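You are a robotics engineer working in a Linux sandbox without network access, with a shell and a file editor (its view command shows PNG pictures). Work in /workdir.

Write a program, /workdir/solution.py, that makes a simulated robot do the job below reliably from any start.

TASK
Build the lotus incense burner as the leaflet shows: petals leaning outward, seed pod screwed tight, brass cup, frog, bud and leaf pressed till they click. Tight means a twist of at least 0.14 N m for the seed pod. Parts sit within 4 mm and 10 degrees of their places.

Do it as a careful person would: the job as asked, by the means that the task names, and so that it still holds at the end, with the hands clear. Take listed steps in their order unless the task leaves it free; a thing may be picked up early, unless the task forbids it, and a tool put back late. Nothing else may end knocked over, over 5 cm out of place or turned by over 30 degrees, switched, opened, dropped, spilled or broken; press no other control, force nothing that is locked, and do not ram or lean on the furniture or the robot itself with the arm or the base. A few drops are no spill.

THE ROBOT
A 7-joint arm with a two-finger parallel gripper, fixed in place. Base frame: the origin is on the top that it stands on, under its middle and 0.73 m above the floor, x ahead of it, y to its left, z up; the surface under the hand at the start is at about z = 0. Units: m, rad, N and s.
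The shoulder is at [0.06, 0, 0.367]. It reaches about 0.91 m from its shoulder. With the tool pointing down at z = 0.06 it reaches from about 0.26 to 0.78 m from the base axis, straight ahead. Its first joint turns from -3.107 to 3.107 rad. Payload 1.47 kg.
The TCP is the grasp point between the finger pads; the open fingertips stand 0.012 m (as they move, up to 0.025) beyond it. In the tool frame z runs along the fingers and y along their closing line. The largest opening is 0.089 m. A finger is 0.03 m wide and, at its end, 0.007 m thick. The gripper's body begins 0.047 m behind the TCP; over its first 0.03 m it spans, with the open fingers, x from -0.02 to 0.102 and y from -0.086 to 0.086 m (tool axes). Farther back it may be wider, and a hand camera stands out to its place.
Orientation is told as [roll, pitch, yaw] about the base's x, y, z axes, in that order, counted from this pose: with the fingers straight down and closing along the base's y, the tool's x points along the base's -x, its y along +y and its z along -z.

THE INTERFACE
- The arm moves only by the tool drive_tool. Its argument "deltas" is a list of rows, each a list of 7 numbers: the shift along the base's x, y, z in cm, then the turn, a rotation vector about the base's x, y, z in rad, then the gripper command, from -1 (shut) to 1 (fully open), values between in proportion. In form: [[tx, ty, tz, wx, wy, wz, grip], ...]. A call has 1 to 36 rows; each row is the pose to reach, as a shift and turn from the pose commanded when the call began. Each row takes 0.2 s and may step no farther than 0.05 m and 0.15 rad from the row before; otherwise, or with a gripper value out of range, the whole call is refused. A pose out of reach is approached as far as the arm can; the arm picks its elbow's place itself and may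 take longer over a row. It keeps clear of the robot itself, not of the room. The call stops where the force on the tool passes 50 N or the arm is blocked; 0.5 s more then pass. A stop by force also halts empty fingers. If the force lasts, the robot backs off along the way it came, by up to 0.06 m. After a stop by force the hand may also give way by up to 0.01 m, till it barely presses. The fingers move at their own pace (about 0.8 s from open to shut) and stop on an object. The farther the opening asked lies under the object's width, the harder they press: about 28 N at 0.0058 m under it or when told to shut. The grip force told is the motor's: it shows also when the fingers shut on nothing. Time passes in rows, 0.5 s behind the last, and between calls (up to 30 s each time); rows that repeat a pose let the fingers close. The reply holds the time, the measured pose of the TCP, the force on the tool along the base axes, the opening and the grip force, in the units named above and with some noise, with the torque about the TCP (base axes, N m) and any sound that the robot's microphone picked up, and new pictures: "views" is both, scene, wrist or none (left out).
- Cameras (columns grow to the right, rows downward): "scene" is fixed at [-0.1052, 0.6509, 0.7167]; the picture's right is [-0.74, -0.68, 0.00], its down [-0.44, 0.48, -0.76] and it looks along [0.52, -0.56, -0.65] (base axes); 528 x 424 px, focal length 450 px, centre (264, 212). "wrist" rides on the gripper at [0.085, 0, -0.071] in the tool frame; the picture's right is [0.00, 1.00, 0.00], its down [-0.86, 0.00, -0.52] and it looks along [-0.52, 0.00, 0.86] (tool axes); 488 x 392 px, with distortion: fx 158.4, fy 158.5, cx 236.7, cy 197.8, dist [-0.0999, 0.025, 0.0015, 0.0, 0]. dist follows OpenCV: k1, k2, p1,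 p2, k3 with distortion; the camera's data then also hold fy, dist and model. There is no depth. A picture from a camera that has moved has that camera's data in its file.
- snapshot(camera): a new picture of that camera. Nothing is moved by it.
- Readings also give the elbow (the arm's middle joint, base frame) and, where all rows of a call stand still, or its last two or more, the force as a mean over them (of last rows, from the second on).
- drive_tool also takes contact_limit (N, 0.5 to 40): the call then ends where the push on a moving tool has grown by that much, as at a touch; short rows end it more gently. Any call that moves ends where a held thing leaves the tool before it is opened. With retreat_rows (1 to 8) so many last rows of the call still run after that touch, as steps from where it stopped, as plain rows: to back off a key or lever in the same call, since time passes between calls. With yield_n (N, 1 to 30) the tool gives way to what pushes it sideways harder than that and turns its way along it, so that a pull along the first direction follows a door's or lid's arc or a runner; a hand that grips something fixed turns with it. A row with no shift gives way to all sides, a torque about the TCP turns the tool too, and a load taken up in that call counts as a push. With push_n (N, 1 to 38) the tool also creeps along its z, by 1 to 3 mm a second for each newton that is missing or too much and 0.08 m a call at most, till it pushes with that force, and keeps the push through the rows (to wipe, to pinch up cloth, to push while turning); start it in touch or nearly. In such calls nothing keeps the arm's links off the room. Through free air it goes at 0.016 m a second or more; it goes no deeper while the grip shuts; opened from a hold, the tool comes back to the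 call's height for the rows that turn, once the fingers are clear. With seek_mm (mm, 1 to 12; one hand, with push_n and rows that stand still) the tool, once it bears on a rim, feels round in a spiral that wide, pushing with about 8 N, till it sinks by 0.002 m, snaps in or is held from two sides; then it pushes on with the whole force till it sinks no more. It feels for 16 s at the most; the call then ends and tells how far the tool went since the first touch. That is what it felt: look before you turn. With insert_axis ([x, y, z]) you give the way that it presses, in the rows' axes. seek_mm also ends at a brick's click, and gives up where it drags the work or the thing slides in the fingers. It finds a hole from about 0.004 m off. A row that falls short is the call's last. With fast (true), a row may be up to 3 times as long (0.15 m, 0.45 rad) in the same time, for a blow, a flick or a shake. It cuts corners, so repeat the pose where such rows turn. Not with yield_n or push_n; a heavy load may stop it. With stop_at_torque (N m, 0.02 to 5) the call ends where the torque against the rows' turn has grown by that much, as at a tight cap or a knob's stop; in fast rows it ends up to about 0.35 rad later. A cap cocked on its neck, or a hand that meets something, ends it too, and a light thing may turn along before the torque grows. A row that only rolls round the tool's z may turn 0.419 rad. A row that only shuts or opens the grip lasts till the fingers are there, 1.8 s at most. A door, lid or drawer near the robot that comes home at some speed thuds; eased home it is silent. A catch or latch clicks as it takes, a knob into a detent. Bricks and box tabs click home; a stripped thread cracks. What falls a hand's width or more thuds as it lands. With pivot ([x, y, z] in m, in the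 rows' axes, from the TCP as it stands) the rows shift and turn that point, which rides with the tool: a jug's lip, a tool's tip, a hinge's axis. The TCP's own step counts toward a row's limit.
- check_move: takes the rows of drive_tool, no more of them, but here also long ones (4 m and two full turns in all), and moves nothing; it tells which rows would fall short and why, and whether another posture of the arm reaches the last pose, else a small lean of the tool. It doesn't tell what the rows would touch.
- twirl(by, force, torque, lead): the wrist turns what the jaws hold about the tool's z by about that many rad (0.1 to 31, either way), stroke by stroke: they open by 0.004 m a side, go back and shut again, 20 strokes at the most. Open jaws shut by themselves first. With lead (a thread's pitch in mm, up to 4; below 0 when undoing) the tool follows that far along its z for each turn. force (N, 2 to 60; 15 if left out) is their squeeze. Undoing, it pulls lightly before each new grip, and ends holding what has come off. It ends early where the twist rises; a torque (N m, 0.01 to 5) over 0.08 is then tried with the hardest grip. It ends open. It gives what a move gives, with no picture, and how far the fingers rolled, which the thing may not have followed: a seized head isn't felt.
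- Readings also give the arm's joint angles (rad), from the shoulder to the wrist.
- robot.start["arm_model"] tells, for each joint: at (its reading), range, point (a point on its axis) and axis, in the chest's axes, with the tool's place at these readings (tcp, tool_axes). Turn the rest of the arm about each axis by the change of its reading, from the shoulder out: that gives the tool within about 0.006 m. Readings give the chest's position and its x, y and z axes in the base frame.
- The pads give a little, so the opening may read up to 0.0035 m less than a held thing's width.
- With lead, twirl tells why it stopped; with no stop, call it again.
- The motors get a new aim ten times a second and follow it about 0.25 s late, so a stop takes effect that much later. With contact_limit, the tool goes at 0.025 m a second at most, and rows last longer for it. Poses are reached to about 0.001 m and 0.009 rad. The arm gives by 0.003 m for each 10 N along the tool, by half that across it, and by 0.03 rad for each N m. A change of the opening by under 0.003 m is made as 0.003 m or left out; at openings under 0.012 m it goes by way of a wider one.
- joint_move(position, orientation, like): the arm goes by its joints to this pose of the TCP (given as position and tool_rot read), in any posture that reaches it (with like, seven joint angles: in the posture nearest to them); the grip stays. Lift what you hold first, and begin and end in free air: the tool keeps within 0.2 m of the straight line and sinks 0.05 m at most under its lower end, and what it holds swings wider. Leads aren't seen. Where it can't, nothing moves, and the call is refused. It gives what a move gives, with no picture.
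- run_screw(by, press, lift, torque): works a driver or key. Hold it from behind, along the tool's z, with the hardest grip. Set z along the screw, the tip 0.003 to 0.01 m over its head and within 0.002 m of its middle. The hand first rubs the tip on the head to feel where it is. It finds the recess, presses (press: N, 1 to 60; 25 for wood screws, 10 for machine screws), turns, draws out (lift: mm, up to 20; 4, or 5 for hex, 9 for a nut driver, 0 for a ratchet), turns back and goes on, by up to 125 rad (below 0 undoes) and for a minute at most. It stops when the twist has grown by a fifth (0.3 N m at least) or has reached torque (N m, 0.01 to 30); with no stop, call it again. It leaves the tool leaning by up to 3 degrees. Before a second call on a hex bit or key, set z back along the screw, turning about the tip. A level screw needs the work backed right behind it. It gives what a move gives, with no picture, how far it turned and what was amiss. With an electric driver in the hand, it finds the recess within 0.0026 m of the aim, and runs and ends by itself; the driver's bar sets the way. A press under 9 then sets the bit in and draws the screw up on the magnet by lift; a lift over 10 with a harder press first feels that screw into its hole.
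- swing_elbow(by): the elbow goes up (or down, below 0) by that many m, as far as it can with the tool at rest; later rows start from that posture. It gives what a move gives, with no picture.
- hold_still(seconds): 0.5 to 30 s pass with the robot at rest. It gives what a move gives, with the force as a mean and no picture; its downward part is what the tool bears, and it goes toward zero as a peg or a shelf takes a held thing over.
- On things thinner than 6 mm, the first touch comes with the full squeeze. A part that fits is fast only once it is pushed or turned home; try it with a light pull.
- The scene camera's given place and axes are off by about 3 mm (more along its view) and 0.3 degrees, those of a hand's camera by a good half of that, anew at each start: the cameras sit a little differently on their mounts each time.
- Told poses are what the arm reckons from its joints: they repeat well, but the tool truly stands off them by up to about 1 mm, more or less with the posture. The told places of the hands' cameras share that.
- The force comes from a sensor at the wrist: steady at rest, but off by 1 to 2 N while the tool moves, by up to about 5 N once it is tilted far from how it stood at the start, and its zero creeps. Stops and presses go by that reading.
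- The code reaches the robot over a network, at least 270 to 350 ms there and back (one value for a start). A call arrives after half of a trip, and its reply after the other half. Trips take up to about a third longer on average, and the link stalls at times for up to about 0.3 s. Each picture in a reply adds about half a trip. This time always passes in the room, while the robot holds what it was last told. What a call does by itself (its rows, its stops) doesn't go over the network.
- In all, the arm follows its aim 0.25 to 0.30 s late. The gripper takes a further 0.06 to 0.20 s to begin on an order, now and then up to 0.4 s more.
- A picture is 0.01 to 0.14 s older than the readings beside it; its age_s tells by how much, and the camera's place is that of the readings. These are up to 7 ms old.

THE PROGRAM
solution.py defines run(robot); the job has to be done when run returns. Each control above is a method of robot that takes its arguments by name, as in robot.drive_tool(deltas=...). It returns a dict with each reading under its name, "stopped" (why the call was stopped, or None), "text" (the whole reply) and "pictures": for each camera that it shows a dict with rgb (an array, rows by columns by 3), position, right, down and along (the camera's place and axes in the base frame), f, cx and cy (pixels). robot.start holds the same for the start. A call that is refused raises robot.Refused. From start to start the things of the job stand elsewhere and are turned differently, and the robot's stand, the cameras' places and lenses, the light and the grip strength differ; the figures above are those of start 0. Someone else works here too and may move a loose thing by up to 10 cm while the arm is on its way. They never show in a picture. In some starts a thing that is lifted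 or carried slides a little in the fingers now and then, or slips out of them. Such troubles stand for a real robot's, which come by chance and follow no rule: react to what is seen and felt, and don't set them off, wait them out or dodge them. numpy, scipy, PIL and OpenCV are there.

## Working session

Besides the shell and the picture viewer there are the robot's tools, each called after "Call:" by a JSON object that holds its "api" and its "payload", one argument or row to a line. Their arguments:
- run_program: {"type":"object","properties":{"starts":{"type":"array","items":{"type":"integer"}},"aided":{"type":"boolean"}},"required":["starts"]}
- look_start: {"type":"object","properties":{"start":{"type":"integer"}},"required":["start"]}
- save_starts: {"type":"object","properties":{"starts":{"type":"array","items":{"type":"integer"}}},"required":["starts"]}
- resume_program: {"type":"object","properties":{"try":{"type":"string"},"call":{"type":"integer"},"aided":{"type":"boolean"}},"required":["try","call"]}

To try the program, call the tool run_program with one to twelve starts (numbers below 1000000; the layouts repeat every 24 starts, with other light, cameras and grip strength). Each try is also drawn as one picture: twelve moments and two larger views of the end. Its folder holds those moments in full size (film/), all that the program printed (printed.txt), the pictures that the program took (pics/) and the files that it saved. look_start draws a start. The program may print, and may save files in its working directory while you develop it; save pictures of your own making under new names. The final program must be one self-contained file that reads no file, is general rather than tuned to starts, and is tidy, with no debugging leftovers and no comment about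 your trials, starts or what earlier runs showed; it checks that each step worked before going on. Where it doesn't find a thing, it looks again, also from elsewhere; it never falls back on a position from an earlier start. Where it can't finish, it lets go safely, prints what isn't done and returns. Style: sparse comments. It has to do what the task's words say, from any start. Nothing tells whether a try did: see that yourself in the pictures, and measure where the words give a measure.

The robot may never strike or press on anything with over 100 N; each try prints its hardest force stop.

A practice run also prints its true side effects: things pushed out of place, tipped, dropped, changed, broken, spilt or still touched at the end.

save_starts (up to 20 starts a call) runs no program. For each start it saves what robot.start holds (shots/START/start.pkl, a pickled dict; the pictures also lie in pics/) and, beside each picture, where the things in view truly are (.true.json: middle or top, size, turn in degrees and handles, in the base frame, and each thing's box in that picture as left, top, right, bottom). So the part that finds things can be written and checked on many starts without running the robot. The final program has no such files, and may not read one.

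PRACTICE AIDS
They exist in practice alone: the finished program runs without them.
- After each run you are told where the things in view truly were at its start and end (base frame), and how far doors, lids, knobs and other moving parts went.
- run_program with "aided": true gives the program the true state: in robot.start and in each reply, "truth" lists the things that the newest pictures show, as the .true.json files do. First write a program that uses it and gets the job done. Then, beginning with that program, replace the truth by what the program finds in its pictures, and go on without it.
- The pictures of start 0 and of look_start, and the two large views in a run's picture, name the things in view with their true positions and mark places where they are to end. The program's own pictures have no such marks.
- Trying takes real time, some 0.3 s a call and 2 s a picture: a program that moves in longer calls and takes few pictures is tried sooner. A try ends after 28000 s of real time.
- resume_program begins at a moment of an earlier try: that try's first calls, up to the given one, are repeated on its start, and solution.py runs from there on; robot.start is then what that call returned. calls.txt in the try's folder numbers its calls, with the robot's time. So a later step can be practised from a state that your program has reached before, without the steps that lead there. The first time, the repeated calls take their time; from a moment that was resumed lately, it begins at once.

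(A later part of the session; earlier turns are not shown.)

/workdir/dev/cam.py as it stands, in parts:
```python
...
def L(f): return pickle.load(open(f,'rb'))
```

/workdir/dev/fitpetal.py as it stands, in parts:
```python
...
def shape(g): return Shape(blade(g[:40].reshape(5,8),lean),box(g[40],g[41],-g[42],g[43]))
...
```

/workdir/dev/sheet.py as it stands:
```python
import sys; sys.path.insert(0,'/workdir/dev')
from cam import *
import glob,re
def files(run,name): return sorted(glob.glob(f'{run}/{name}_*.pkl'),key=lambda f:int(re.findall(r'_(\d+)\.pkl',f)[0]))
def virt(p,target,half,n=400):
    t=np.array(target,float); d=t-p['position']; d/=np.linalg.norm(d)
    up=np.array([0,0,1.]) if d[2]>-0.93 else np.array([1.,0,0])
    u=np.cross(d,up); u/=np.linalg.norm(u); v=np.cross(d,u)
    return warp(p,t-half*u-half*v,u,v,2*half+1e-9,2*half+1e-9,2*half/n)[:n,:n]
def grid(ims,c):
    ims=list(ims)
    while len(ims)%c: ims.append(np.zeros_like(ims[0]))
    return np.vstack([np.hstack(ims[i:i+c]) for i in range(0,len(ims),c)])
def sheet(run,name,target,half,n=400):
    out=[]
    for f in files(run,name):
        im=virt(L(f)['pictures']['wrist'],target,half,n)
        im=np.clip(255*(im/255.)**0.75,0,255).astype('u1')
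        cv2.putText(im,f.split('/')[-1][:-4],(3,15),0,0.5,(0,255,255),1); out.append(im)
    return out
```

View /workdir/start0/pics/000_scene.png

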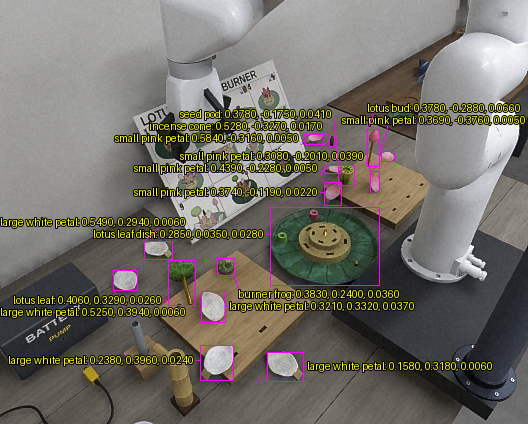

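View /workdir/view/leaflet.png

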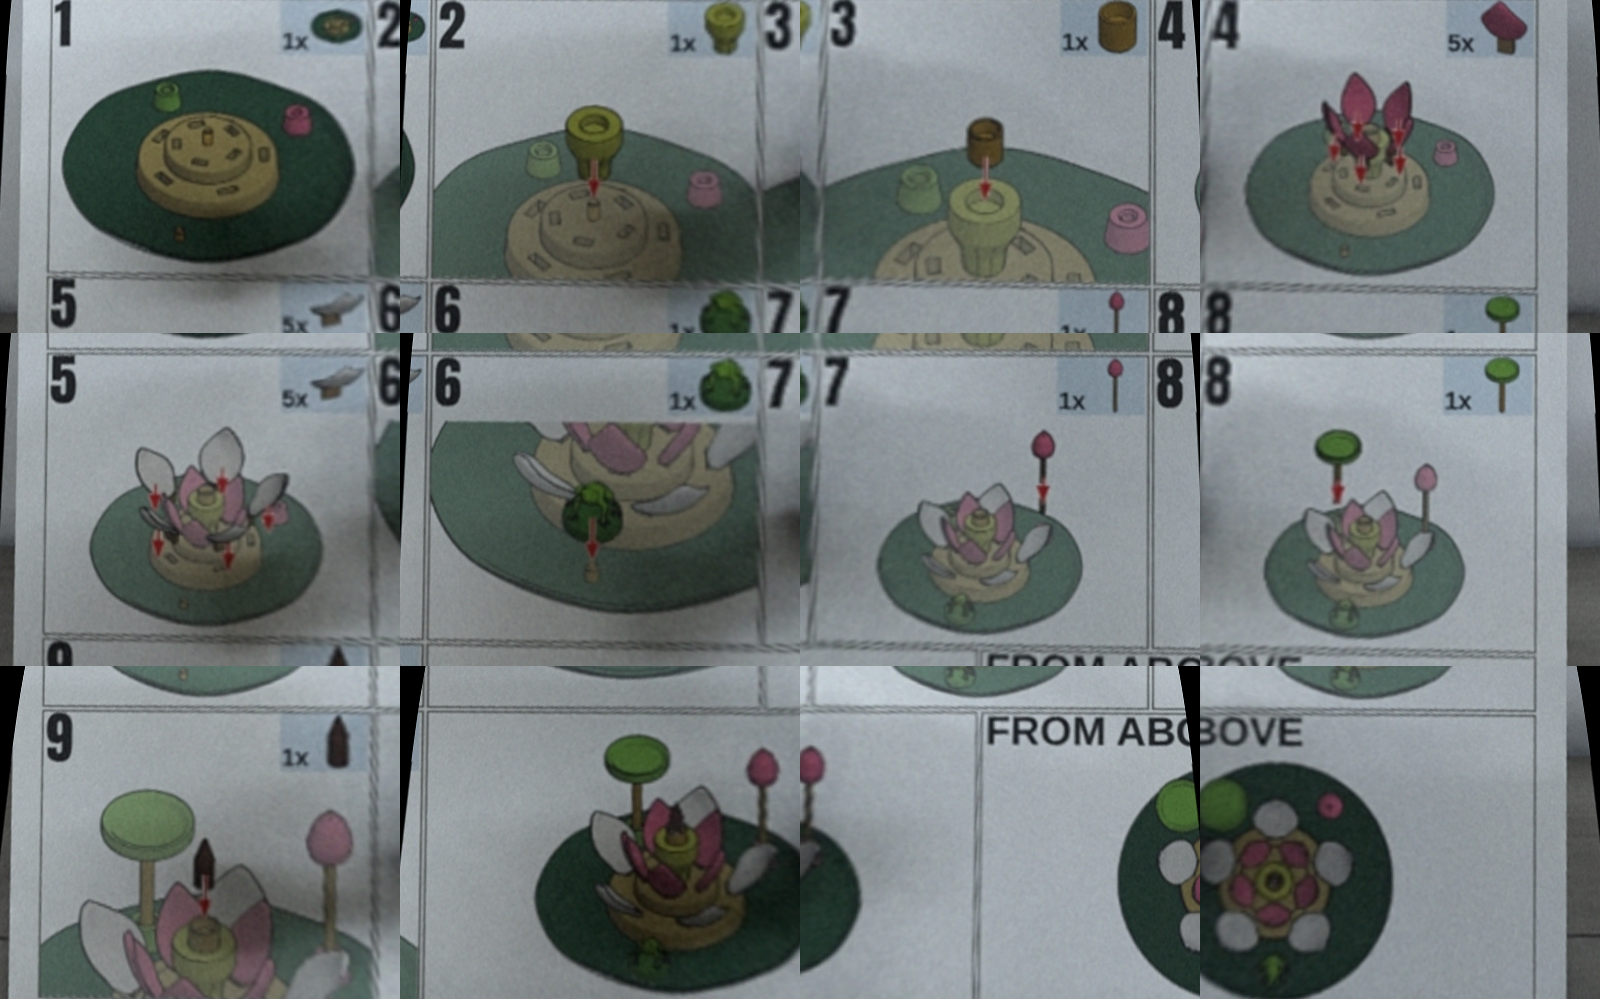

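```bash
cd /workdir; cat > dev/lay.py <<'E'
import json,glob,pickle,numpy as np,sys
for s in range(24):
    T={}
    for f in sorted(glob.glob(f'shots/{s}/pics/*.true.json')):
        d=json.load(open(f)); d=d if isinstance(d,list) else d.get('things',d)
        for t in d: T[(t['name'],tuple(np.round(t['centre'],2)))]=t
    ab={'small pink petal':'p','large white petal':'w','lotus leaf dish':'D','seed pod':'pod','incense cone':'cone','burner frog':'frog','lotus bud':'bud','lotus leaf':'leaf'}
    out=[]
    for (n,_),t in sorted(T.items()):
        c=np.array(t['centre'])*1000; a=ab.get(n,n)
        if a in('p','w','leaf','D','frog'): out.append(f"{a}({c[0]:.0f},{c[1]:.0f},y{t['yaw']:.0f}"+(f",t{t['tilt']:.0f}" if t['tilt'] not in (52,69,0) else '')+')')
    print(s,' '.join(out))
E
python dev/lay.py; head -c 700 shots/0/pics/000_scene.true.json
```

```text
0 frog(383,240,y-90) w(158,318,y6) w(238,396,y-74,t46) w(321,332,y0,t2) w(525,394,y175) w(549,294,y15) leaf(406,329,y152,t88) D(285,35,y-92) p(308,-201,y0,t2) p(369,-376,y119) p(374,-119,y-92,t35) p(439,-228,y-142) p(584,-316,y-101)
1 frog(476,5,y-135) w(170,183,y58) w(339,270,y107) w(401,286,y-156) w(556,-42,y-34) w(662,-69,y-16) leaf(564,93,y-135) D(305,-109,y-131) p(128,-423,y75) p(186,-429,y-131) p(254,-269,y-52)
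2 frog(405,-137,y-135) w(186,83,y48) w(201,-5,y176) w(311,173,y-98) w(374,-80,y-45,t2) w(502,-173,y-178) leaf(639,-139,y-64,t74) D(213,-242,y-135) p(-56,-546,y131) p(71,-582,y-73) p(202,-580,y-38) p(202,-451,y-19)
3 frog(356,292,y-86) w(50,448,y79) w(93,361,y108) w(237,444,y-93,t46) w(292,240,y109,t46) w(479,411,y161) leaf(348,416,y-86) D(265,67,y-88) p(188,-117,y0,t2) p(385,-250,y-171) p(421,-137,y-13) p(500,-153,y34)
4 w(93,402,y-105) w(197,642,y1,t23) w(246,471,y0,t2) w(263,668,y-87,t29) w(615,580,y38) leaf(493,467,y-25,t74) D(292,275,y-85) p(238,83,y0,t2) p(415,-191,y-77) p(419,8,y-145,t44) p(465,128,y-4) p(541,-92,y-139)
5 frog(383,390,y-90) w(152,317,y-3) w(241,560,y-83,t20) w(246,445,y0,t2) w(295,338,y100,t46) leaf(583,463,y62,t74) D(319,182,y-90) p(161,-215,y78) p(170,-134,y62) p(340,-247,y-17) p(450,-123,y-120) p(471,-157,y-154)
6 frog(530,-110,y-134) w(235,122,y-162) w(397,200,y100) w(418,-29,y-44,t2) w(498,-54,y-44,t2) w(521,78,y-44,t2) leaf(604,-92,y173,t74) D(294,-191,y-139) p(-132,-220,y-62) p(11,-525,y-168) p(106,-265,y-45,t2) p(170,-484,y172) p(281,-573,y-76)
7 w(100,390,y51) w(106,508,y102) w(259,449,y-1,t2) w(333,411,y-1,t2) w(541,530,y31) leaf(396,517,y-91) D(287,198,y-90) p(235,-215,y167,t113) p(312,-211,y-162) p(361,-289,y-138) p(442,-36,y-97) p(531,-211,y8)
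8 w(108,453,y-112) w(321,358,y0,t2) w(352,527,y-9,t53) w(470,420,y173) w(485,484,y-72) leaf(93,358,y-102,t74) D(319,119,y-92) p(238,-135,y0,t2) p(292,-375,y-87) p(325,-267,y24) p(405,-295,y29) p(511,-221,y-28)
9 frog(333,240,y-90) w(40,418,y165) w(232,416,y-66,t25) w(271,332,y0,t2) w(441,343,y12) leaf(333,365,y-90) D(269,40,y-93) p(67,-347,y-101) p(335,-333,y127,t66) p(379,-266,y152) p(418,-332,y21) p(524,-269,y-141)
10 w(32,463,y86) w(65,345,y-24) w(246,519,y0,t2) w(321,408,y0,t2) w(321,482,y0,t2) leaf(475,496,y-113,t74) D(340,184,y-85) p(169,-190,y-118) p(238,-85,y0,t2) p(310,-254,y-144) p(491,-43,y136) p(551,-143,y71)
11 w(97,429,y71) w(136,243,y-7) w(215,461,y-101,t31) w(510,329,y-43) w(525,428,y-10) leaf(383,415,y-90) D(352,91,y-87) p(57,-263,y24) p(375,-368,y47) p(436,-103,y178) p(476,-306,y163) p(478,-270,y-130,t70)
12 frog(412,291,y-86) w(110,315,y-160) w(154,520,y75) w(272,336,y4,t2) w(349,304,y4,t2) w(356,242,y113,t46) leaf(429,430,y128,t88) D(336,65,y-90) p(282,-367,y-98) p(344,-333,y102) p(470,-126,y-52) p(515,-270,y-163)
13 w(131,465,y149) w(139,339,y8) w(246,419,y0,t2) w(321,308,y0,t2) w(321,382,y0,t2) leaf(462,374,y-114,t74) D(325,89,y-88) p(127,-320,y-129) p(244,-326,y132,t113) p(274,-386,y-152) p(322,-139,y-6,t2) p(485,-273,y110)
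14 frog(383,290,y-90) w(42,423,y101) w(166,311,y-98) w(246,271,y0,t2) w(458,428,y87) w(521,481,y107) leaf(383,415,y-90) D(318,76,y178) p(409,-323,y142) p(446,-237,y-164) p(463,-385,y-27) p(514,-135,y76)
15 frog(390,388,y-91) w(101,441,y-41) w(185,547,y2,t33) w(254,446,y-1,t2) w(451,441,y-153) w(567,469,y26) leaf(392,513,y-91) D(290,183,y-83) p(213,-15,y1,t2) p(253,-258,y-169) p(352,-215,y5) p(454,-102,y57) p(542,-92,y62)
16 w(13,376,y157) w(100,338,y-127) w(246,445,y0,t2) w(321,408,y0,t2) w(498,517,y-152) leaf(383,515,y-90) D(320,183,y-96) p(210,-9,y-2,t2) p(227,-267,y-132) p(380,-250,y35) p(456,-101,y68,t67) p(477,-67,y148,t70)
17 w(282,487,y-77,t46) w(362,561,y-107) w(410,297,y2) w(407,381,y-163) w(479,469,y25) leaf(-13,347,y-137,t74) D(277,115,y-91) p(154,-343,y-95) p(342,-294,y-168) p(409,-285,y-149) p(415,-93,y71) p(518,-126,y26)
18 w(113,528,y127) w(119,289,y-86) w(253,581,y161) w(321,482,y0,t2) w(468,453,y63) leaf(560,469,y-24,t74) D(313,178,y-88) p(146,-222,y107) p(252,-184,y128,t66) p(275,-270,y-3) p(308,-51,y0,t2) p(515,-126,y110)
19 frog(391,319,y-93) w(188,435,y67) w(211,523,y25) w(335,415,y-3,t2) w(524,367,y-81) leaf(398,444,y-93) D(288,113,y-91) p(154,-148,y90) p(224,-275,y127,t113) p(401,-250,y99,t38) p(453,-34,y-71) p(484,-213,y-4)
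20 w(316,175,y171) w(570,-70,y157) w(590,188,y-106,t46) w(693,-32,y58) w(769,-2,y-25) leaf(518,240,y-93,t88) D(352,-98,y-135) p(34,-377,y30) p(36,-316,y56,t36) p(96,-211,y-45,t2) p(231,-180,y-131,t37) p(254,-403,y1)
21 w(44,374,y-166) w(152,354,y87) w(250,512,y-66,t29) w(321,358,y0,t2) w(400,569,y-177) leaf(531,445,y19,t74) D(302,132,y-82) p(238,-67,y0,t2) p(274,-253,y98,t38) p(450,-72,y-60) p(467,-270,y-50) p(487,-179,y39)
22 w(470,281,y-178) w(480,26,y-45,t2) w(574,-54,y46) w(683,-66,y19) w(679,66,y-78) leaf(380,114,y171,t88) D(299,-107,y-131) p(-76,-402,y139) p(-27,-375,y-109) p(25,-312,y-45,t2) p(154,-529,y-53) p(316,-344,y-12)
23 w(457,-55,y-69) w(500,-141,y159) w(538,-501,y-119) w(621,-87,y0) w(638,-548,y-47) leaf(615,-383,y-180) D(270,-281,y-177) p(-167,-287,y-94) p(-32,-451,y28) p(33,-503,y-29) p(49,-308,y-90,t2) p(83,-238,y-90,t2)
{"time_s": 0.0, "things": [{"name": "lotus leaf dish", "centre": [0.285, 0.035, 0.028], "size": [0.24, 0.24, 0.055], "yaw": -92.0, "tilt": 0, "foot_top_z": [0.0, 0.055], "box": [270, 207, 379, 285]}, {"name": "small pink petal", "centre": [0.374, -0.119, 0.022], "size": [0.024, 0.034, 0.064], "yaw": -92.0, "tilt": 35, "foot_top_z": [-0.011, 0.055], "box": [324, 182, 341, 205]}, {"name": "small pink petal", "centre": [0.584, -0.316, 0.005], "size": [0.024, 0.034, 0.064], "yaw": -101.0, "tilt": 69, "foot_top_z": [-0.018, 0.028], "box": [305, 134, 323, 144]}, {"name": "small pink petal", "centre": [0.369, -0.376, 0.005], "size": [0.024, 0.034, 0.064], "yaw": 119.0, "tilt": 69, "foot_top_z": [-0
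```

```bash
cd /workdir; python - <<'E'
import pickle,numpy as np
s=pickle.load(open('shots/0/start.pkl','rb'))
print({k:(v if k not in('pictures','text') else '') for k,v in s.items()})
E
sed -n '/^def run/,$p' solution.py; grep -v "^ *$" runs/011_start10/printed.txt | cut -c1-220 | tail -45
```

```text
{'stopped': None, 'text': '', 't': 0.0, 'position': [0.4961, 0.1879, 0.249], 'tool_rot': [0.0, 0.0, -0.002], 'contact_force': [0.0, 0.0, 0.0], 'torque': [0.0, 0.0, 0.0], 'grip_width': 0.0889, 'grasp_force': 0.2, 'joint angles': [-0.052, 0.122, 0.471, 2.145, -0.072, 0.888, -2.679], 'elbow': [0.1439, 0.0192, 0.652], 'chest position': [-0.0001, 0.0, 0.3672], 'chest axes': [[1.0, 0.0, 0.0], [0.0, 1.0, 0.0], [0.0, 0.0, 1.0]], 'pictures': '', 'arm_model': {'at': [-0.05253, 0.12305, 0.47072, 2.14518, -0.07156, 0.8875, -2.67978], 'range': [[-3.05433, 3.05433], [-2.02458, 2.05949], [-3.05433, 3.05433], [-0.05236, 3.15905], [-3.05433, 3.05433], [-1.65806, 3.10669], [-3.05433, 3.05433]], 'point': [[0.06, 0.0, 0.0], [0.06, 0.0, 0.0], [0.0959, -0.0019, 0.2908], [0.1435, 0.0194, 0.2851], [0.4277, 0.1542, 0.1289], [0.4277, 0.1542, 0.1289], [0.4958, 0.188, 0.0319]], 'axis': [[0.0, 0.0, 1.0], [0.0525, 0.9986, 0.0], [0.1226, -0.0064, 0.9924], [-0.4026, 0.9137, 0.0557], [0.695, 0.3447, -0.631], [-0.4442, 0.8959, 0.0002], [0.0003, 0.0003, -1.0]], 'slides': [False, False, False, False, False, False, False], 'tcp': [0.4959, 0.188, -0.1178], 'tool_axes': [[-1.0, 0.0016, -0.0002], [0.0016, 1.0, 0.0003], [0.0003, 0.0003, -1.0]]}}
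def run(robot):
    A=Arm(robot); K=Kin(robot.start)
    A.go(A.p+[0,0,0.05])
    D=np.array([0.33915,0.1838,0]); RD=rot([0,0,np.radians(4.4)])
    def sync(r): A.p=np.array(r['position']); A.R=toolR(r)
    def pick(name,c,z,w,yaw):
        R=rot([0,0,yaw])@R0; c=np.array([c[0],c[1],z])
        jump(A,K,[c[0],c[1],0.22],R)
        for k in range(2):
            r=A.go([c[0],c[1],z+0.05],g=G(w),views='both'); t=near(r,c,name)
            if t: c[:2]=np.array(t['centre'][:2])+[-0.0006,0]
        A.go(c+[0,0,0.05]); r=A.go(c,step=0.005,views='wrist'); near(r,c,name)
        r=A.go(g=-1,hold=3); brief('shut '+name,r)
        r=A.go(c+[0,0,0.03],step=0.005,views='wrist'); brief('lift',r); A.keep(r,'h_'+name); near(r,c,name)
        A.go([c[0],c[1],0.22])
    def place(name,c,z0,z1,yaw,lim=4):
        R=rot([0,0,yaw])@R0
        jump(A,K,[c[0],c[1],0.22],R)
        A.go([c[0],c[1],z0+0.02]); r=A.go([c[0],c[1],z0],step=0.004,views='both'); A.keep(r,'o_'+name); brief('over',r); near(r,A.p,name)
        r=A.go([c[0],c[1],z1],step=0.001,contact_limit=lim,views='both'); brief('touch',r); near(r,A.p,name)
    def press(name,n,d=0.001):
        for k in range(n):
            r=A.go(A.p-[0,0,d],hold=2); brief('  push',r)
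            if r['contact_force'][2]>36: break
        r=A.go(views='both'); near(r,A.p,name)
    def leave(name,w):
        r=A.go(g=G(w),hold=3); r=A.go(A.p+[0,0,0.04],step=0.01,views='both'); near(r,A.p,name); A.keep(r,'d_'+name); A.go([A.p[0],A.p[1],0.22])
    pick('pod',(0.378,-0.025),0.071,0.055,np.pi)
    place('pod',D,0.071+0.039,0.071+0.02,np.pi)
    for k in range(3):
        r=robot.twirl(by=12.0,force=20,torque=0.18,lead=3.0); brief('twirl',r); print(r['t']); sync(r); A.g=G(r['grip_width'])
        r2=robot.snapshot(camera='wrist'); near(r2,A.p,'pod'); near(r2,A.p,'dish')
        if 'twist' in r['text']: break
    print(r['text'])
    leave('pod',0.055)
    pick('cup',(0.458,-0.05),0.0255+0.011,0.03,np.pi*1.25)
    place('cup',D,0.0365+0.086,0.0365+0.07,np.pi)
    press('cup',10); leave('cup',0.03)
    pick('frog',(0.383,0.39),0.025+0.023,0.05,np.pi)
    place('frog',D+RD@[-0.088,0,0],0.048+0.004,0.048-0.012,np.pi+0.08)
    press('frog',10); leave('frog',0.05)
    pick('bud',(0.378,-0.138),0.0255+0.088,0.04,np.pi)
    place('bud',D+RD@[0.076,-0.055,0],0.1135+0.027,0.1135+0.005,np.pi)
    press('bud',12); leave('bud',0.04)
    pick('cone',(0.495,-0.142),0.0255+0.013,0.03,np.pi*1.5)
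    place('cone',D,0.0385+0.098,0.0385+0.07,np.pi*1.5,2)
    leave('cone',0.03)
  push p [0.2508, 0.1767, 0.0387] F [-5.6, -4.1, 23.4] T [-0.16, 0.08, -0.02] w 0.034 28.4 []
  push p [0.2512, 0.1768, 0.0373] F [-5.0, -4.2, 22.5] T [-0.18, 0.08, -0.01] w 0.034 27.9 []
  push p [0.2513, 0.1769, 0.0371] F [-4.9, -4.0, 22.1] T [-0.2, 0.08, -0.01] w 0.034 27.8 []
    burner frog [0.251, 0.177, 0.027] -85.0 0
short 0.0046 chest axes: [[1.0, 0.0, 0.0], [0.0, 1.0, 0.0], [0.0, 0.0, 1.0]]
    burner frog [0.251, 0.177, 0.027] -85.0 0
    lotus bud [0.378, -0.138, 0.066] -90.0 3
    lotus bud [0.378, -0.138, 0.066] -90.0 3
    lotus bud [0.378, -0.138, 0.066] -90.0 3
shut bud p [0.3773, -0.1379, 0.114] F [-0.2, 0.3, -0.1] T [-0.06, -0.04, 0.01] w 0.0256 28.0 []
lift p [0.3772, -0.1376, 0.1443] F [-0.4, 0.3, -0.6] T [-0.05, -0.06, 0.0] w 0.0256 27.8 []
    lotus bud [0.378, -0.136, 0.096] -90.0 2
over p [0.4196, 0.1345, 0.1406] F [-0.1, 0.2, -0.5] T [-0.03, -0.02, 0.0] w 0.0256 28.2 []
    lotus bud [0.421, 0.136, 0.092] -90.0 2
touch p [0.42, 0.1347, 0.1348] F [-0.6, 0.3, 0.2] T [-0.06, -0.08, 0.0] w 0.0256 28.1 ["stopped in row 10: the force on the tool changed by as much as was asked; the commanded pose now lies on the row's line, as far alon
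    lotus bud [0.421, 0.136, 0.087] -90.0 2
  push p [0.4204, 0.1348, 0.1349] F [-0.9, 0.1, 2.4] T [-0.09, -0.03, 0.0] w 0.0256 27.8 []
  push p [0.4201, 0.1349, 0.1348] F [-0.3, -0.4, 4.1] T [-0.17, -0.09, 0.0] w 0.0256 28.3 []
  push p [0.4213, 0.1348, 0.135] F [-1.0, -0.7, 6.2] T [-0.15, -0.01, 0.01] w 0.0256 27.6 []
short 0.0043 chest axes: [[1.0, 0.0, 0.0001], [0.0, 1.0, 0.0], [-0.0001, 0.0, 1.0]]
  push p [0.4212, 0.1347, 0.1349] F [-0.5, -0.5, 7.8] T [-0.16, -0.06, 0.0] w 0.0256 28.4 []
  push p [0.4221, 0.1352, 0.1349] F [-0.9, -1.3, 9.9] T [-0.23, -0.03, 0.0] w 0.0256 28.1 []
  push p [0.4223, 0.135, 0.1349] F [-0.6, -0.5, 11.4] T [-0.17, -0.06, 0.0] w 0.0256 27.7 []
  push p [0.4223, 0.1353, 0.1349] F [-0.6, -1.5, 13.4] T [-0.23, -0.04, 0.0] w 0.0256 27.8 []
short 0.0046 chest axes: [[1.0, 0.0, 0.0002], [0.0, 1.0, 0.0001], [-0.0002, -0.0001, 1.0]]
  push p [0.4232, 0.1357, 0.1349] F [-0.6, -1.8, 15.3] T [-0.29, -0.04, 0.0] w 0.0256 27.8 []
  push p [0.4238, 0.1356, 0.1347] F [-0.6, -1.4, 17.1] T [-0.27, -0.04, 0.0] w 0.0256 27.8 []
  push p [0.4252, 0.1357, 0.1349] F [-0.1, -1.4, 18.7] T [-0.21, -0.04, 0.01] w 0.0256 28.3 []
  push p [0.4253, 0.1358, 0.1349] F [0.1, -1.3, 18.5] T [-0.22, -0.06, 0.0] w 0.0256 27.5 []
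short 0.0051 chest axes: [[1.0, 0.0, 0.0003], [0.0, 1.0, 0.0001], [-0.0003, -0.0001, 1.0]]
  push p [0.4264, 0.137, 0.1346] F [0.5, -1.0, 21.4] T [-0.19, -0.08, 0.01] w 0.0256 27.2 []
    lotus bud [0.425, 0.137, 0.087] -90.0 4
short 0.0133 chest axes: [[1.0, 0.0, 0.0], [0.0, 1.0, 0.0], [0.0, 0.0, 1.0]]
    lotus bud [0.418, 0.109, 0.024] -155.0 106
    incense cone [0.495, -0.142, 0.017] 17.0 0
    incense cone [0.495, -0.142, 0.017] 17.0 0
    incense cone [0.495, -0.142, 0.017] 17.0 0
shut cone p [0.4947, -0.1418, 0.039] F [-0.5, 0.2, 0.0] T [-0.04, -0.07, 0.0] w 0.0115 27.6 []
lift p [0.4949, -0.1419, 0.0682] F [-0.4, 0.2, -0.4] T [-0.04, -0.07, -0.01] w 0.0115 27.9 []
    incense cone [0.495, -0.143, 0.047] 17.0 2
over p [0.3399, 0.1842, 0.1366] F [-0.5, 0.2, -0.1] T [-0.03, -0.08, 0.01] w 0.0115 27.9 []
    incense cone [0.34, 0.183, 0.115] 17.0 2
touch p [0.3399, 0.1843, 0.1355] F [-0.3, 0.1, 0.1] T [-0.02, -0.05, 0.01] w 0.0115 28.1 ["stopped in row 4: the force on the tool changed by as much as was asked; the commanded pose now lies on the row's line, as far al
    incense cone [0.34, 0.183, 0.114] 17.0 2
    incense cone [0.335, 0.183, 0.107] 15.0 18
```

```bash
cd /workdir; cat dev/cam.py; python - <<'E'
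import sys; sys.path.insert(0,'dev')
from sheet import *
run='runs/006_start10'
ims=sheet(run,'pod',(0.378,-0.025,0.041),0.032,300)+sheet(run,'cup',(0.458,-0.05,0.0095),0.018,300)+sheet(run,'cone',(0.495,-0.142,0.017),0.025,300)+sheet(run,'frog',(0.383,0.39,0.036),0.028,300)+sheet(run,'bud',(0.378,-0.138,0.07),0.07,300)+sheet(run,'leaf',(0.475,0.496,0.015),0.065,300)
cv2.imwrite('view/a.png',grid(ims,5))
E
```

```text
import numpy as np, cv2, pickle
def project(p,X):
    X=np.asarray(X,float)-np.asarray(p['position'])
    z=X@p['along']; x=X@p['right']/z; y=X@p['down']/z
    if 'dist' in p:
        k1,k2,p1,p2,k3=p['dist']; r2=x*x+y*y; s=1+k1*r2+k2*r2*r2+k3*r2**3
        x,y=x*s+2*p1*x*y+p2*(r2+2*x*x),y*s+p1*(r2+2*y*y)+2*p2*x*y
    return np.stack([p['cx']+p['f']*x,p['cy']+p.get('fy',p['f'])*y],-1),z
def warp(p,o,u,v,w,h,res):
    a,b=np.meshgrid(np.arange(int(w/res))*res,np.arange(int(h/res))*res)
    X=np.array(o)+a[...,None]*np.array(u)+b[...,None]*np.array(v)
    uv,z=project(p,X); uv[z<0]=-10
    return cv2.remap(p['rgb'][:,:,::-1].copy(),uv[...,0].astype('f4'),uv[...,1].astype('f4'),cv2.INTER_CUBIC)
def L(f): return pickle.load(open(f,'rb'))
```

View /workdir/view/a.png

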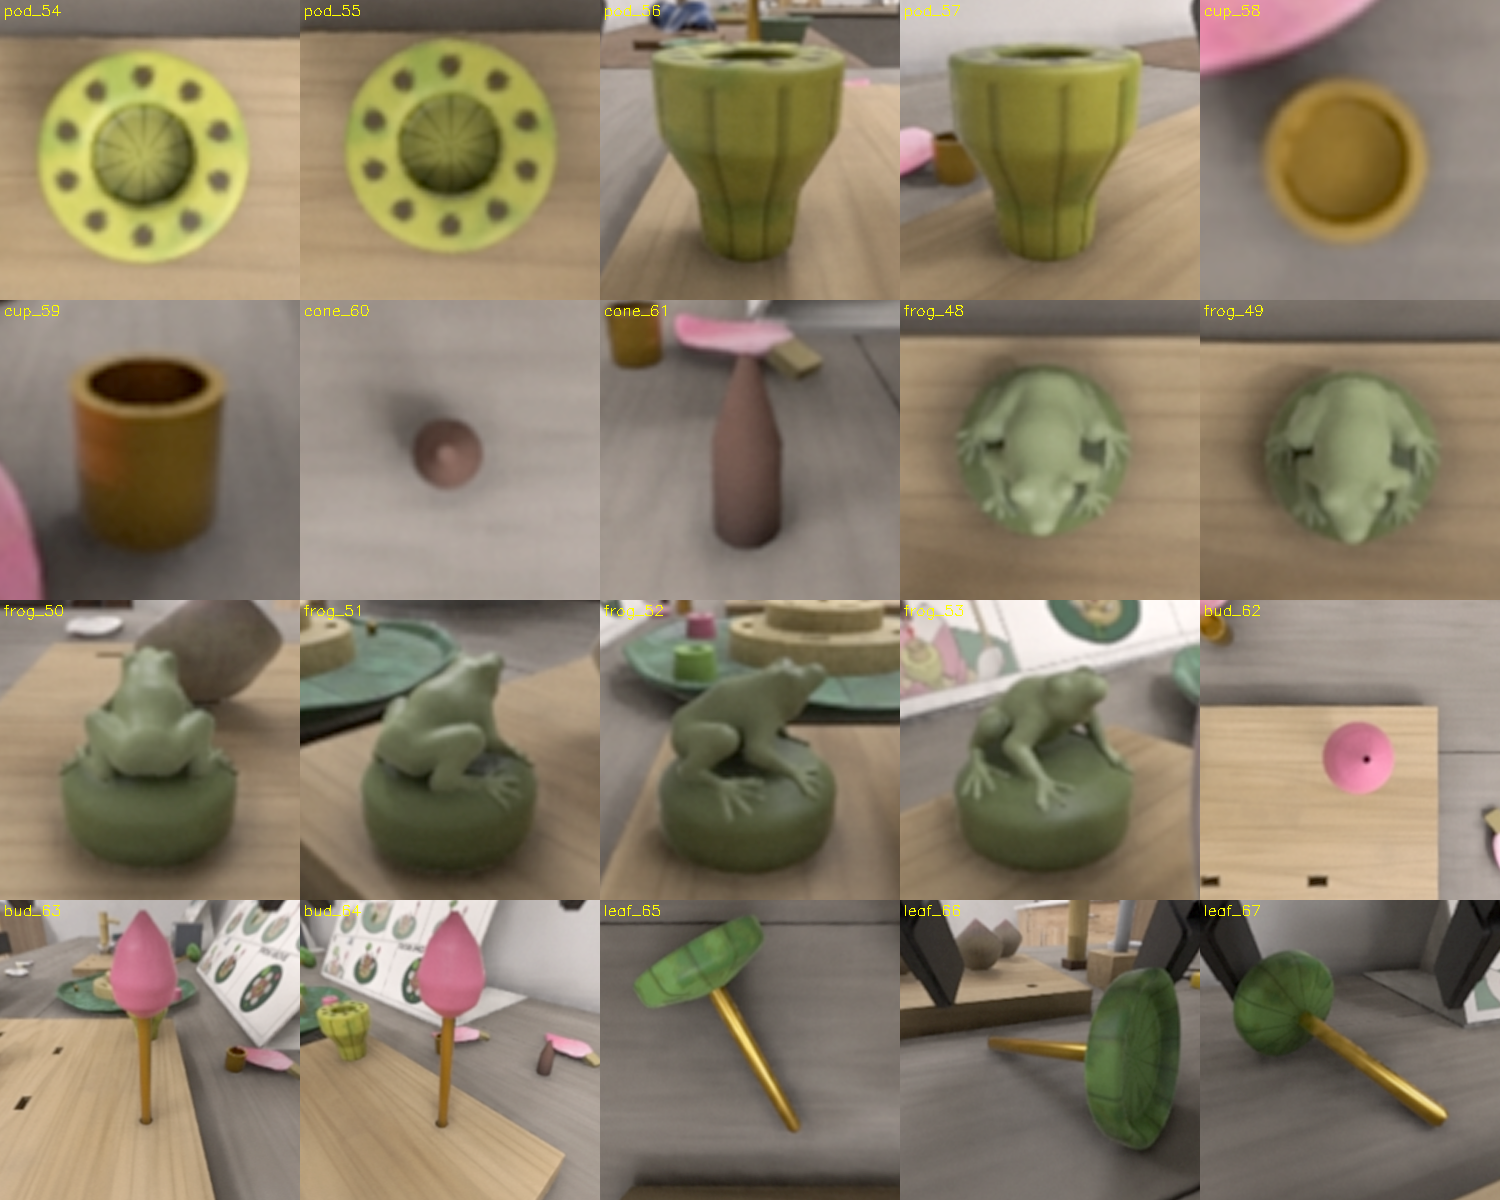

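```bash
cd /workdir; python - <<'E'
import sys; sys.path.insert(0,'dev')
from sheet import *
run='runs/006_start10'
a=sheet(run,'wl',(0.032,0.463,0.01),0.045,300); b=sheet(run,'pl',(.310,-.254,.008),0.04,300); c=sheet(run,'ws',(.246,.519,.04),0.04,300); d=sheet(run,'ps',(.238,-.085,.04),0.04,300)
print(len(a),len(b),len(c),len(d))
cv2.imwrite('view/a.png',grid([a[i] for i in (0,3,5,7,9)]+[b[i] for i in (0,3,5,7,9)]+[c[i] for i in (1,3,5,7)]+d[2:],5))
fs=sorted(glob.glob('runs/007_start10/fing_*.pkl')); print(fs)
ims=[]
for f in fs[:3]:
    r=L(f); print(r['grip_width']); ims.append(r['pictures']['wrist']['rgb'][:,:,::-1])
for n in ('h_pod','h_bud','o_bud'): ims.append(L(f'runs/011_start10/{n}.pkl')['pictures']['wrist']['rgb'][:,:,::-1])
cv2.imwrite('view/b.png',grid(ims,3))
E
```

```text
11 11 8 3
['runs/007_start10/fing_0.pkl', 'runs/007_start10/fing_20.pkl', 'runs/007_start10/fing_34.pkl', 'runs/007_start10/fing_46.pkl', 'runs/007_start10/fing_55.pkl', 'runs/007_start10/fing_6.pkl', 'runs/007_start10/fing_70.pkl', 'runs/007_start10/fing_89.pkl']
0.0
0.0199
0.034
```

View /workdir/view/a.png

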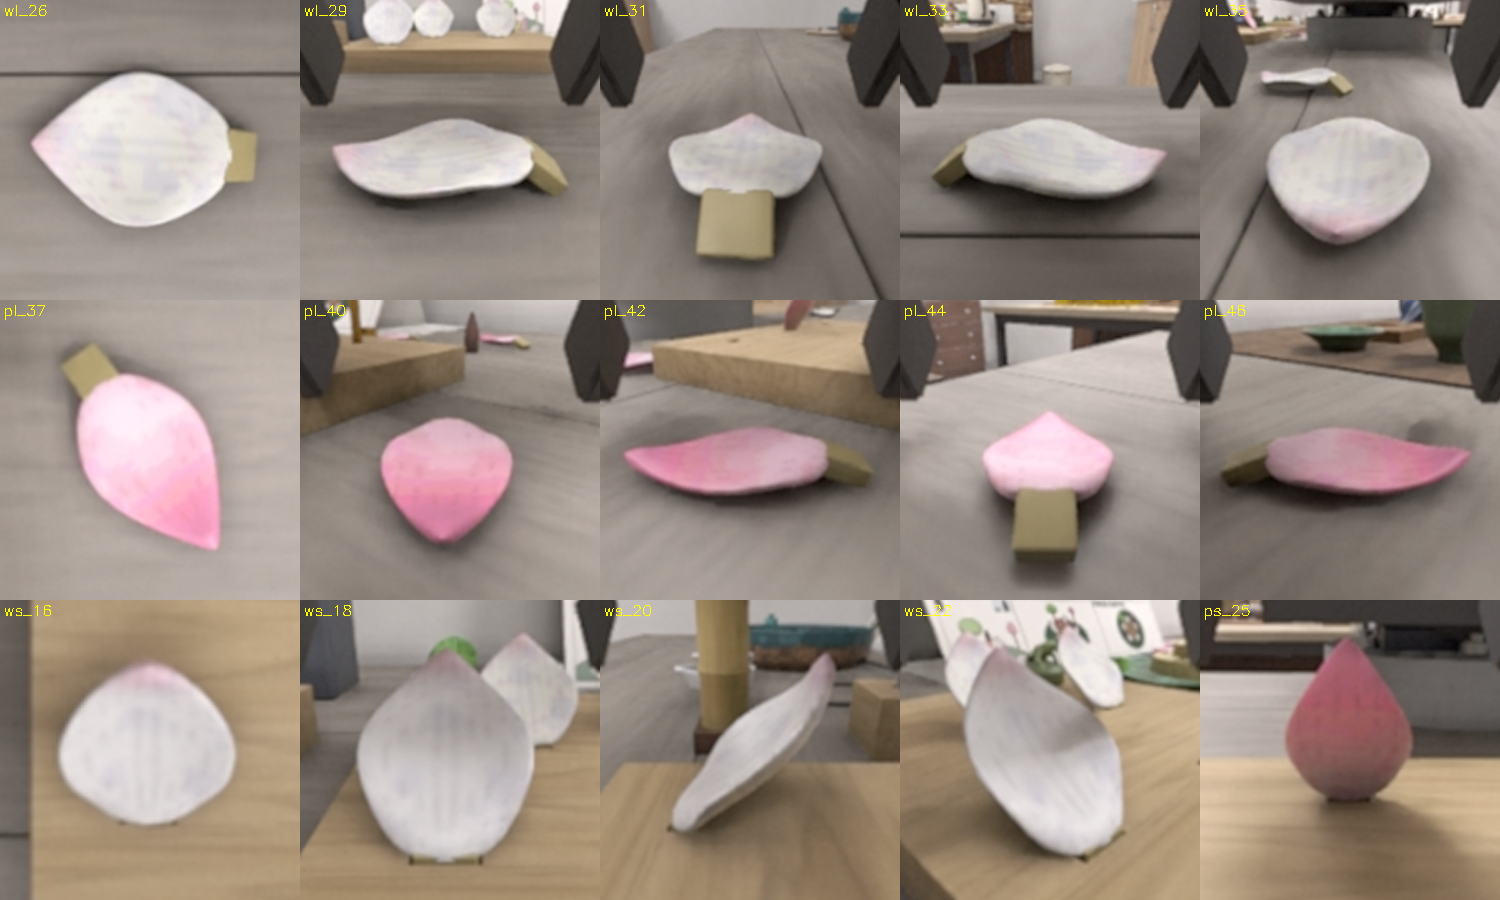

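View /workdir/view/b.png

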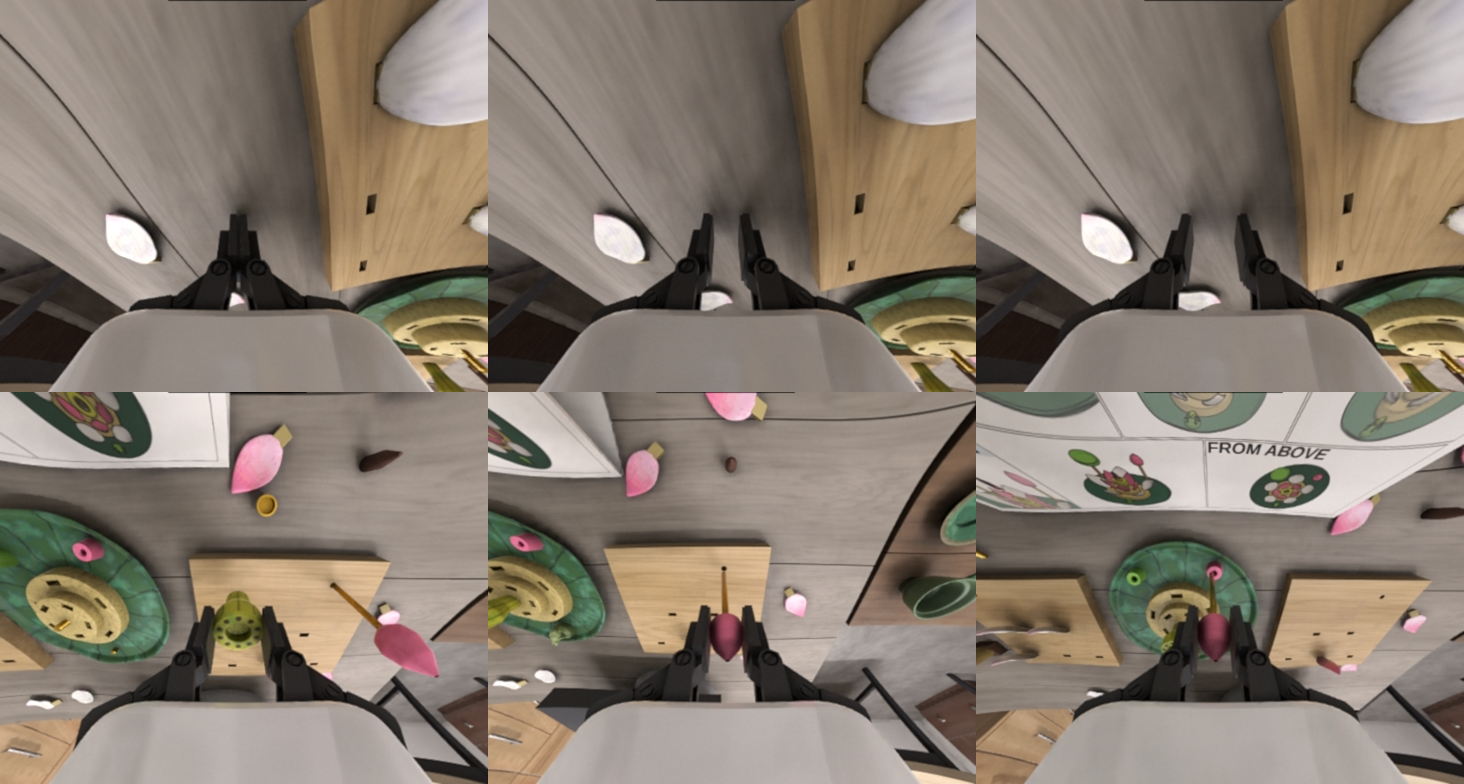

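```bash
mkdir -p /workdir/src && cd /workdir && cat > src/10_geom.py <<'E'
"""Builds the lotus incense burner in the leaflet's order, guided by the wrist camera and by touch."""
import cv2
import numpy as np
from numpy.linalg import inv, norm
from scipy import ndimage
from scipy.interpolate import CubicSpline
from scipy.spatial import cKDTree
from scipy.spatial.transform import Rotation

MM = 0.001
DEG = np.pi / 180
UP = np.array([0.0, 0.0, 1.0])
TOOL_DOWN = np.diag([-1.0, 1.0, -1.0])


class Setback(Exception):
    """A step did not work out and has to be looked at anew."""


# ---------------------------------------------------------------- geometry

def unit(v):
    return v / (norm(v, axis=-1, keepdims=True) + 1e-12)


def pose(turn=(0, 0, 0), at=(0, 0, 0)):
    """4x4 poses from rotation vectors and positions; both broadcast."""
    turn, at = np.broadcast_arrays(np.asarray(turn, float), np.asarray(at, float))
    T = np.zeros(turn.shape[:-1] + (4, 4))
    T[..., :3, :3] = Rotation.from_rotvec(turn.reshape(-1, 3).copy()).as_matrix().reshape(turn.shape + (3,))
    T[..., :3, 3] = at
    T[..., 3, 3] = 1
    return T


def frame(axes, at):
    return pose(Rotation.from_matrix(axes).as_rotvec(), at)


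def shift(*v):
    return pose(at=np.squeeze(v))


def yawed(angle):
    return pose(np.multiply.outer(angle, (0, 0, 1.0)))


def pitched(angle):
    return pose(np.multiply.outer(angle, (0, 1.0, 0)))


def rotvec(T):
    return Rotation.from_matrix(T[..., :3, :3].reshape(-1, 3, 3)).as_rotvec().reshape(T.shape[:-2] + (3,))


def put(T, points):
    points = np.asarray(points, float)
    if T.ndim == 2:
        return points @ T[:3, :3].T + T[:3, 3]
    return points @ np.swapaxes(T[..., :3, :3], -1, -2) + T[..., None, :3, 3]


def about(point, turn):
    return pose(turn, point) @ shift(-np.asarray(point))


def between(A, B, share):
    T = pose(np.multiply.outer(share, rotvec(B @ inv(A)))) @ A
    T[..., :3, 3] = A[:3, 3] + np.multiply.outer(share, B[:3, 3] - A[:3, 3])
    return T


def gap(A, B):
    return norm(A[:3, 3] - B[:3, 3]), norm(rotvec(A @ inv(B)))


def tilt_of(T):
    return np.arccos(np.clip(T[..., 2, 2], -1, 1))


def heading(v):
    return np.arctan2(v[..., 1], v[..., 0])


def polar(angle, radius=1.0, z=0.0):
    return np.stack(np.broadcast_arrays(radius * np.cos(angle), radius * np.sin(angle), z), -1)


def lattice(*axes):
    return np.stack(np.meshgrid(*axes, indexing='ij'), -1).reshape(-1, len(axes))


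def thinned(points, step):
    return points[np.unique(np.round(points / step).astype(int), axis=0, return_index=True)[1]]


E
cat > src/40_chain.py <<'E'
# ---------------------------------------------------------------- the arm

class Chain:
    """Kinematics of the arm, for many postures at once."""

    def __init__(self, start):
        model, chest = start['arm_model'], np.array(start['chest position'])
        self.rest = np.array(model['at'])
        self.low, self.high = np.array(model['range']).T
        self.points = np.array(model['point']) + chest
        self.axes = unit(np.array(model['axis'], float))
        self.tool = frame(np.array(model['tool_axes']).T, np.array(model['tcp']) + chest)
        self.foot = self.points[0] * (1, 1, 0)
        self.cross = np.cross(np.eye(3), self.axes[:, None])

    def forward(self, q):
        """Tool poses, joint points and joint axes."""
        R, t = np.tile(np.eye(3), (len(q), 1, 1)), np.zeros((len(q), 3))
        points, axes = [], []
        for point, axis, K, angle in zip(self.points, self.axes, self.cross, (q - self.rest).T):
            points.append(R @ point + t)
            axes.append(R @ axis)
            R = R @ (np.eye(3) + np.sin(angle)[:, None, None] * K + (1 - np.cos(angle))[:, None, None] * (K @ K))
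            t = points[-1] - R @ point
        T = np.tile(np.eye(4), (len(q), 1, 1))
        T[:, :3, :3], T[:, :3, 3] = R, t
        return T @ self.tool, np.stack(points, 1), np.stack(axes, 1)

    def solve(self, T, q, rounds=30):
        """Postures near q that reach T, and whether they do."""
        q, todo = np.array(q, float), np.arange(len(T))
        low, high = self.low + 0.12, self.high - 0.12
        for _ in range(rounds):
            now, points, axes = self.forward(q[todo])
            error = np.hstack([T[todo, :3, 3] - now[:, :3, 3], 0.25 * rotvec(T[todo] @ inv(now))])
            busy = np.abs(error).max(1) > 0.5 * MM
            todo, error, now, points, axes = todo[busy], error[busy], now[busy], points[busy], axes[busy]
            if not len(todo):
                break
            J = np.concatenate([np.cross(axes, now[:, None, :3, 3] - points), 0.25 * axes], -1)
            for _ in range(2):
                normal = np.swapaxes(J, 1, 2) @ J + 2e-4 * np.eye(6)
                step = (J @ np.linalg.solve(normal, error[..., None]))[..., 0]
                J[((q[todo] <= low) & (step < 0)) | ((q[todo] >= high) & (step > 0))] = 0
            step *= np.minimum(1, 0.5 / (np.abs(step).max(1, keepdims=True) + 1e-9))
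            q[todo] = np.clip(q[todo] + step, low, high)
        done = np.ones(len(T), bool)
        done[todo] = False
        return q, done

    def seeds(self, T, swing, flip):
        """Rough postures for T with the elbow swung aside and the wrist flipped or not."""
        wrist = T[:, :3, 3] - 0.247 * T[:, :3, 2] - self.points[0]
        wrist -= unit(wrist * (1, 1, 0)) * (-0.06 if flip else 0.06)
        span = np.clip(norm(wrist, axis=1), 0.15, 0.63)
        bend = np.arccos(np.clip((span ** 2 - 0.298 ** 2 - 0.351 ** 2) / (2 * 0.298 * 0.351), -1, 1))
        lift = np.arctan2(0.351 * np.sin(bend), 0.298 + 0.351 * np.cos(bend))
        q = np.zeros((len(T), 7))
        q[:, 0] = heading(wrist) - 0.8 * swing
        q[:, 1] = np.arctan2(norm(wrist[:, :2], axis=1), wrist[:, 2]) - lift - 0.18
        q[:, 2] = swing
        q[:, 3] = bend + 0.4
        _, _, axes = self.forward(q)
        along, hinge, z = axes[:, 4], axes[:, 5], T[:, :3, 2]
        wanted = unit(np.cross(along, z)) * (-1 if flip else 1)
        q[:, 4] = np.arctan2((np.cross(hinge, wanted) * along).sum(1), (hinge * wanted).sum(1))
        q[:, 5] = np.arccos(np.clip((along * z).sum(1), -1, 1)) * (-1 if flip else 1)
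        q[:, 6] = rotvec(inv(self.forward(q)[0]) @ T)[:, 2]
        return np.clip(q, self.low + 0.12, self.high - 0.12)

    def balls(self, q):
        """Centres of the balls, of radii BALLS, that cover the links."""
        T, points, axes = self.forward(q)
        elbow, wrist = points[:, 3], points[:, 4]
        centres = [elbow] + [wrist - s * axes[:, 4] for s in (0.3, 0.22, 0.15, 0.08)]
        centres += [wrist + s * axes[:, 5] for s in (-0.03, 0.03)]
        centres += [T[:, :3, 3] - s * T[:, :3, 2] for s in (0.27, 0.22, 0.17, 0.12)]
        return np.stack(centres, 1)


BALLS = np.array([75, 60, 52, 52, 52, 52, 52, 48, 48, 48, 48]) * MM


E
cat > dev/t_chain.py <<'E'
import pickle,time
exec(open('src/10_geom.py').read()+open('src/40_chain.py').read())
np.set_printoptions(precision=2,suppress=True,linewidth=170)
s=pickle.load(open('shots/0/start.pkl','rb')); C=Chain(s)
print(C.forward(np.zeros((1,7)))[0][0],C.forward(np.zeros((1,7)))[1][0],C.forward(np.zeros((1,7)))[2][0])
rng=np.random.default_rng(0); N=1000
T=shift(polar(rng.uniform(-1.5,1.5,N),rng.uniform(.2,.6,N),.05)+C.foot)@yawed(rng.uniform(-3.14,3.14,N))@pitched(rng.uniform(-.6,.6,N))@frame(TOOL_DOWN,(0,0,0))
for sw,fl in ((0,0),(.7,0),(-.7,0),(.7,1),(-.7,1)):
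    t=time.time(); q0=C.seeds(T,sw,fl); q,ok=C.solve(T,q0); print(sw,fl,ok.mean(),time.time()-t,np.abs(q-q0)[ok].mean(0))
E
python dev/t_chain.py
```

```text
[[-1.   -0.   -0.   -0.04]
 [ 0.   -1.   -0.    0.  ]
 [-0.   -0.    1.    1.25]
 [ 0.    0.    0.    1.  ]] [[ 0.06  0.    0.37]
 [ 0.06  0.    0.37]
 [ 0.06 -0.    0.66]
 [ 0.11 -0.    0.66]
 [ 0.03  0.    1.  ]
 [ 0.03  0.    1.  ]
 [-0.04  0.    1.1 ]] [[ 0.  0.  1.]
 [-0.  1.  0.]
 [ 0.  0.  1.]
 [ 0.  1.  0.]
 [-0. -0.  1.]
 [ 0.  1. -0.]
 [-0. -0.  1.]]
0 0 0.975 0.03817582130432129 [0.11 0.08 0.12 0.11 0.08 0.1  0.15]
0.7 0 0.985 0.03341817855834961 [0.14 0.09 0.17 0.1  0.11 0.13 0.16]
-0.7 0 0.992 0.03316068649291992 [0.15 0.09 0.17 0.1  0.11 0.13 0.17]
0.7 1 0.88 0.05658984184265137 [0.24 0.15 0.16 0.09 0.14 0.16 0.22]
-0.7 1 0.886 0.05543637275695801 [0.24 0.16 0.17 0.09 0.15 0.16 0.22]
```

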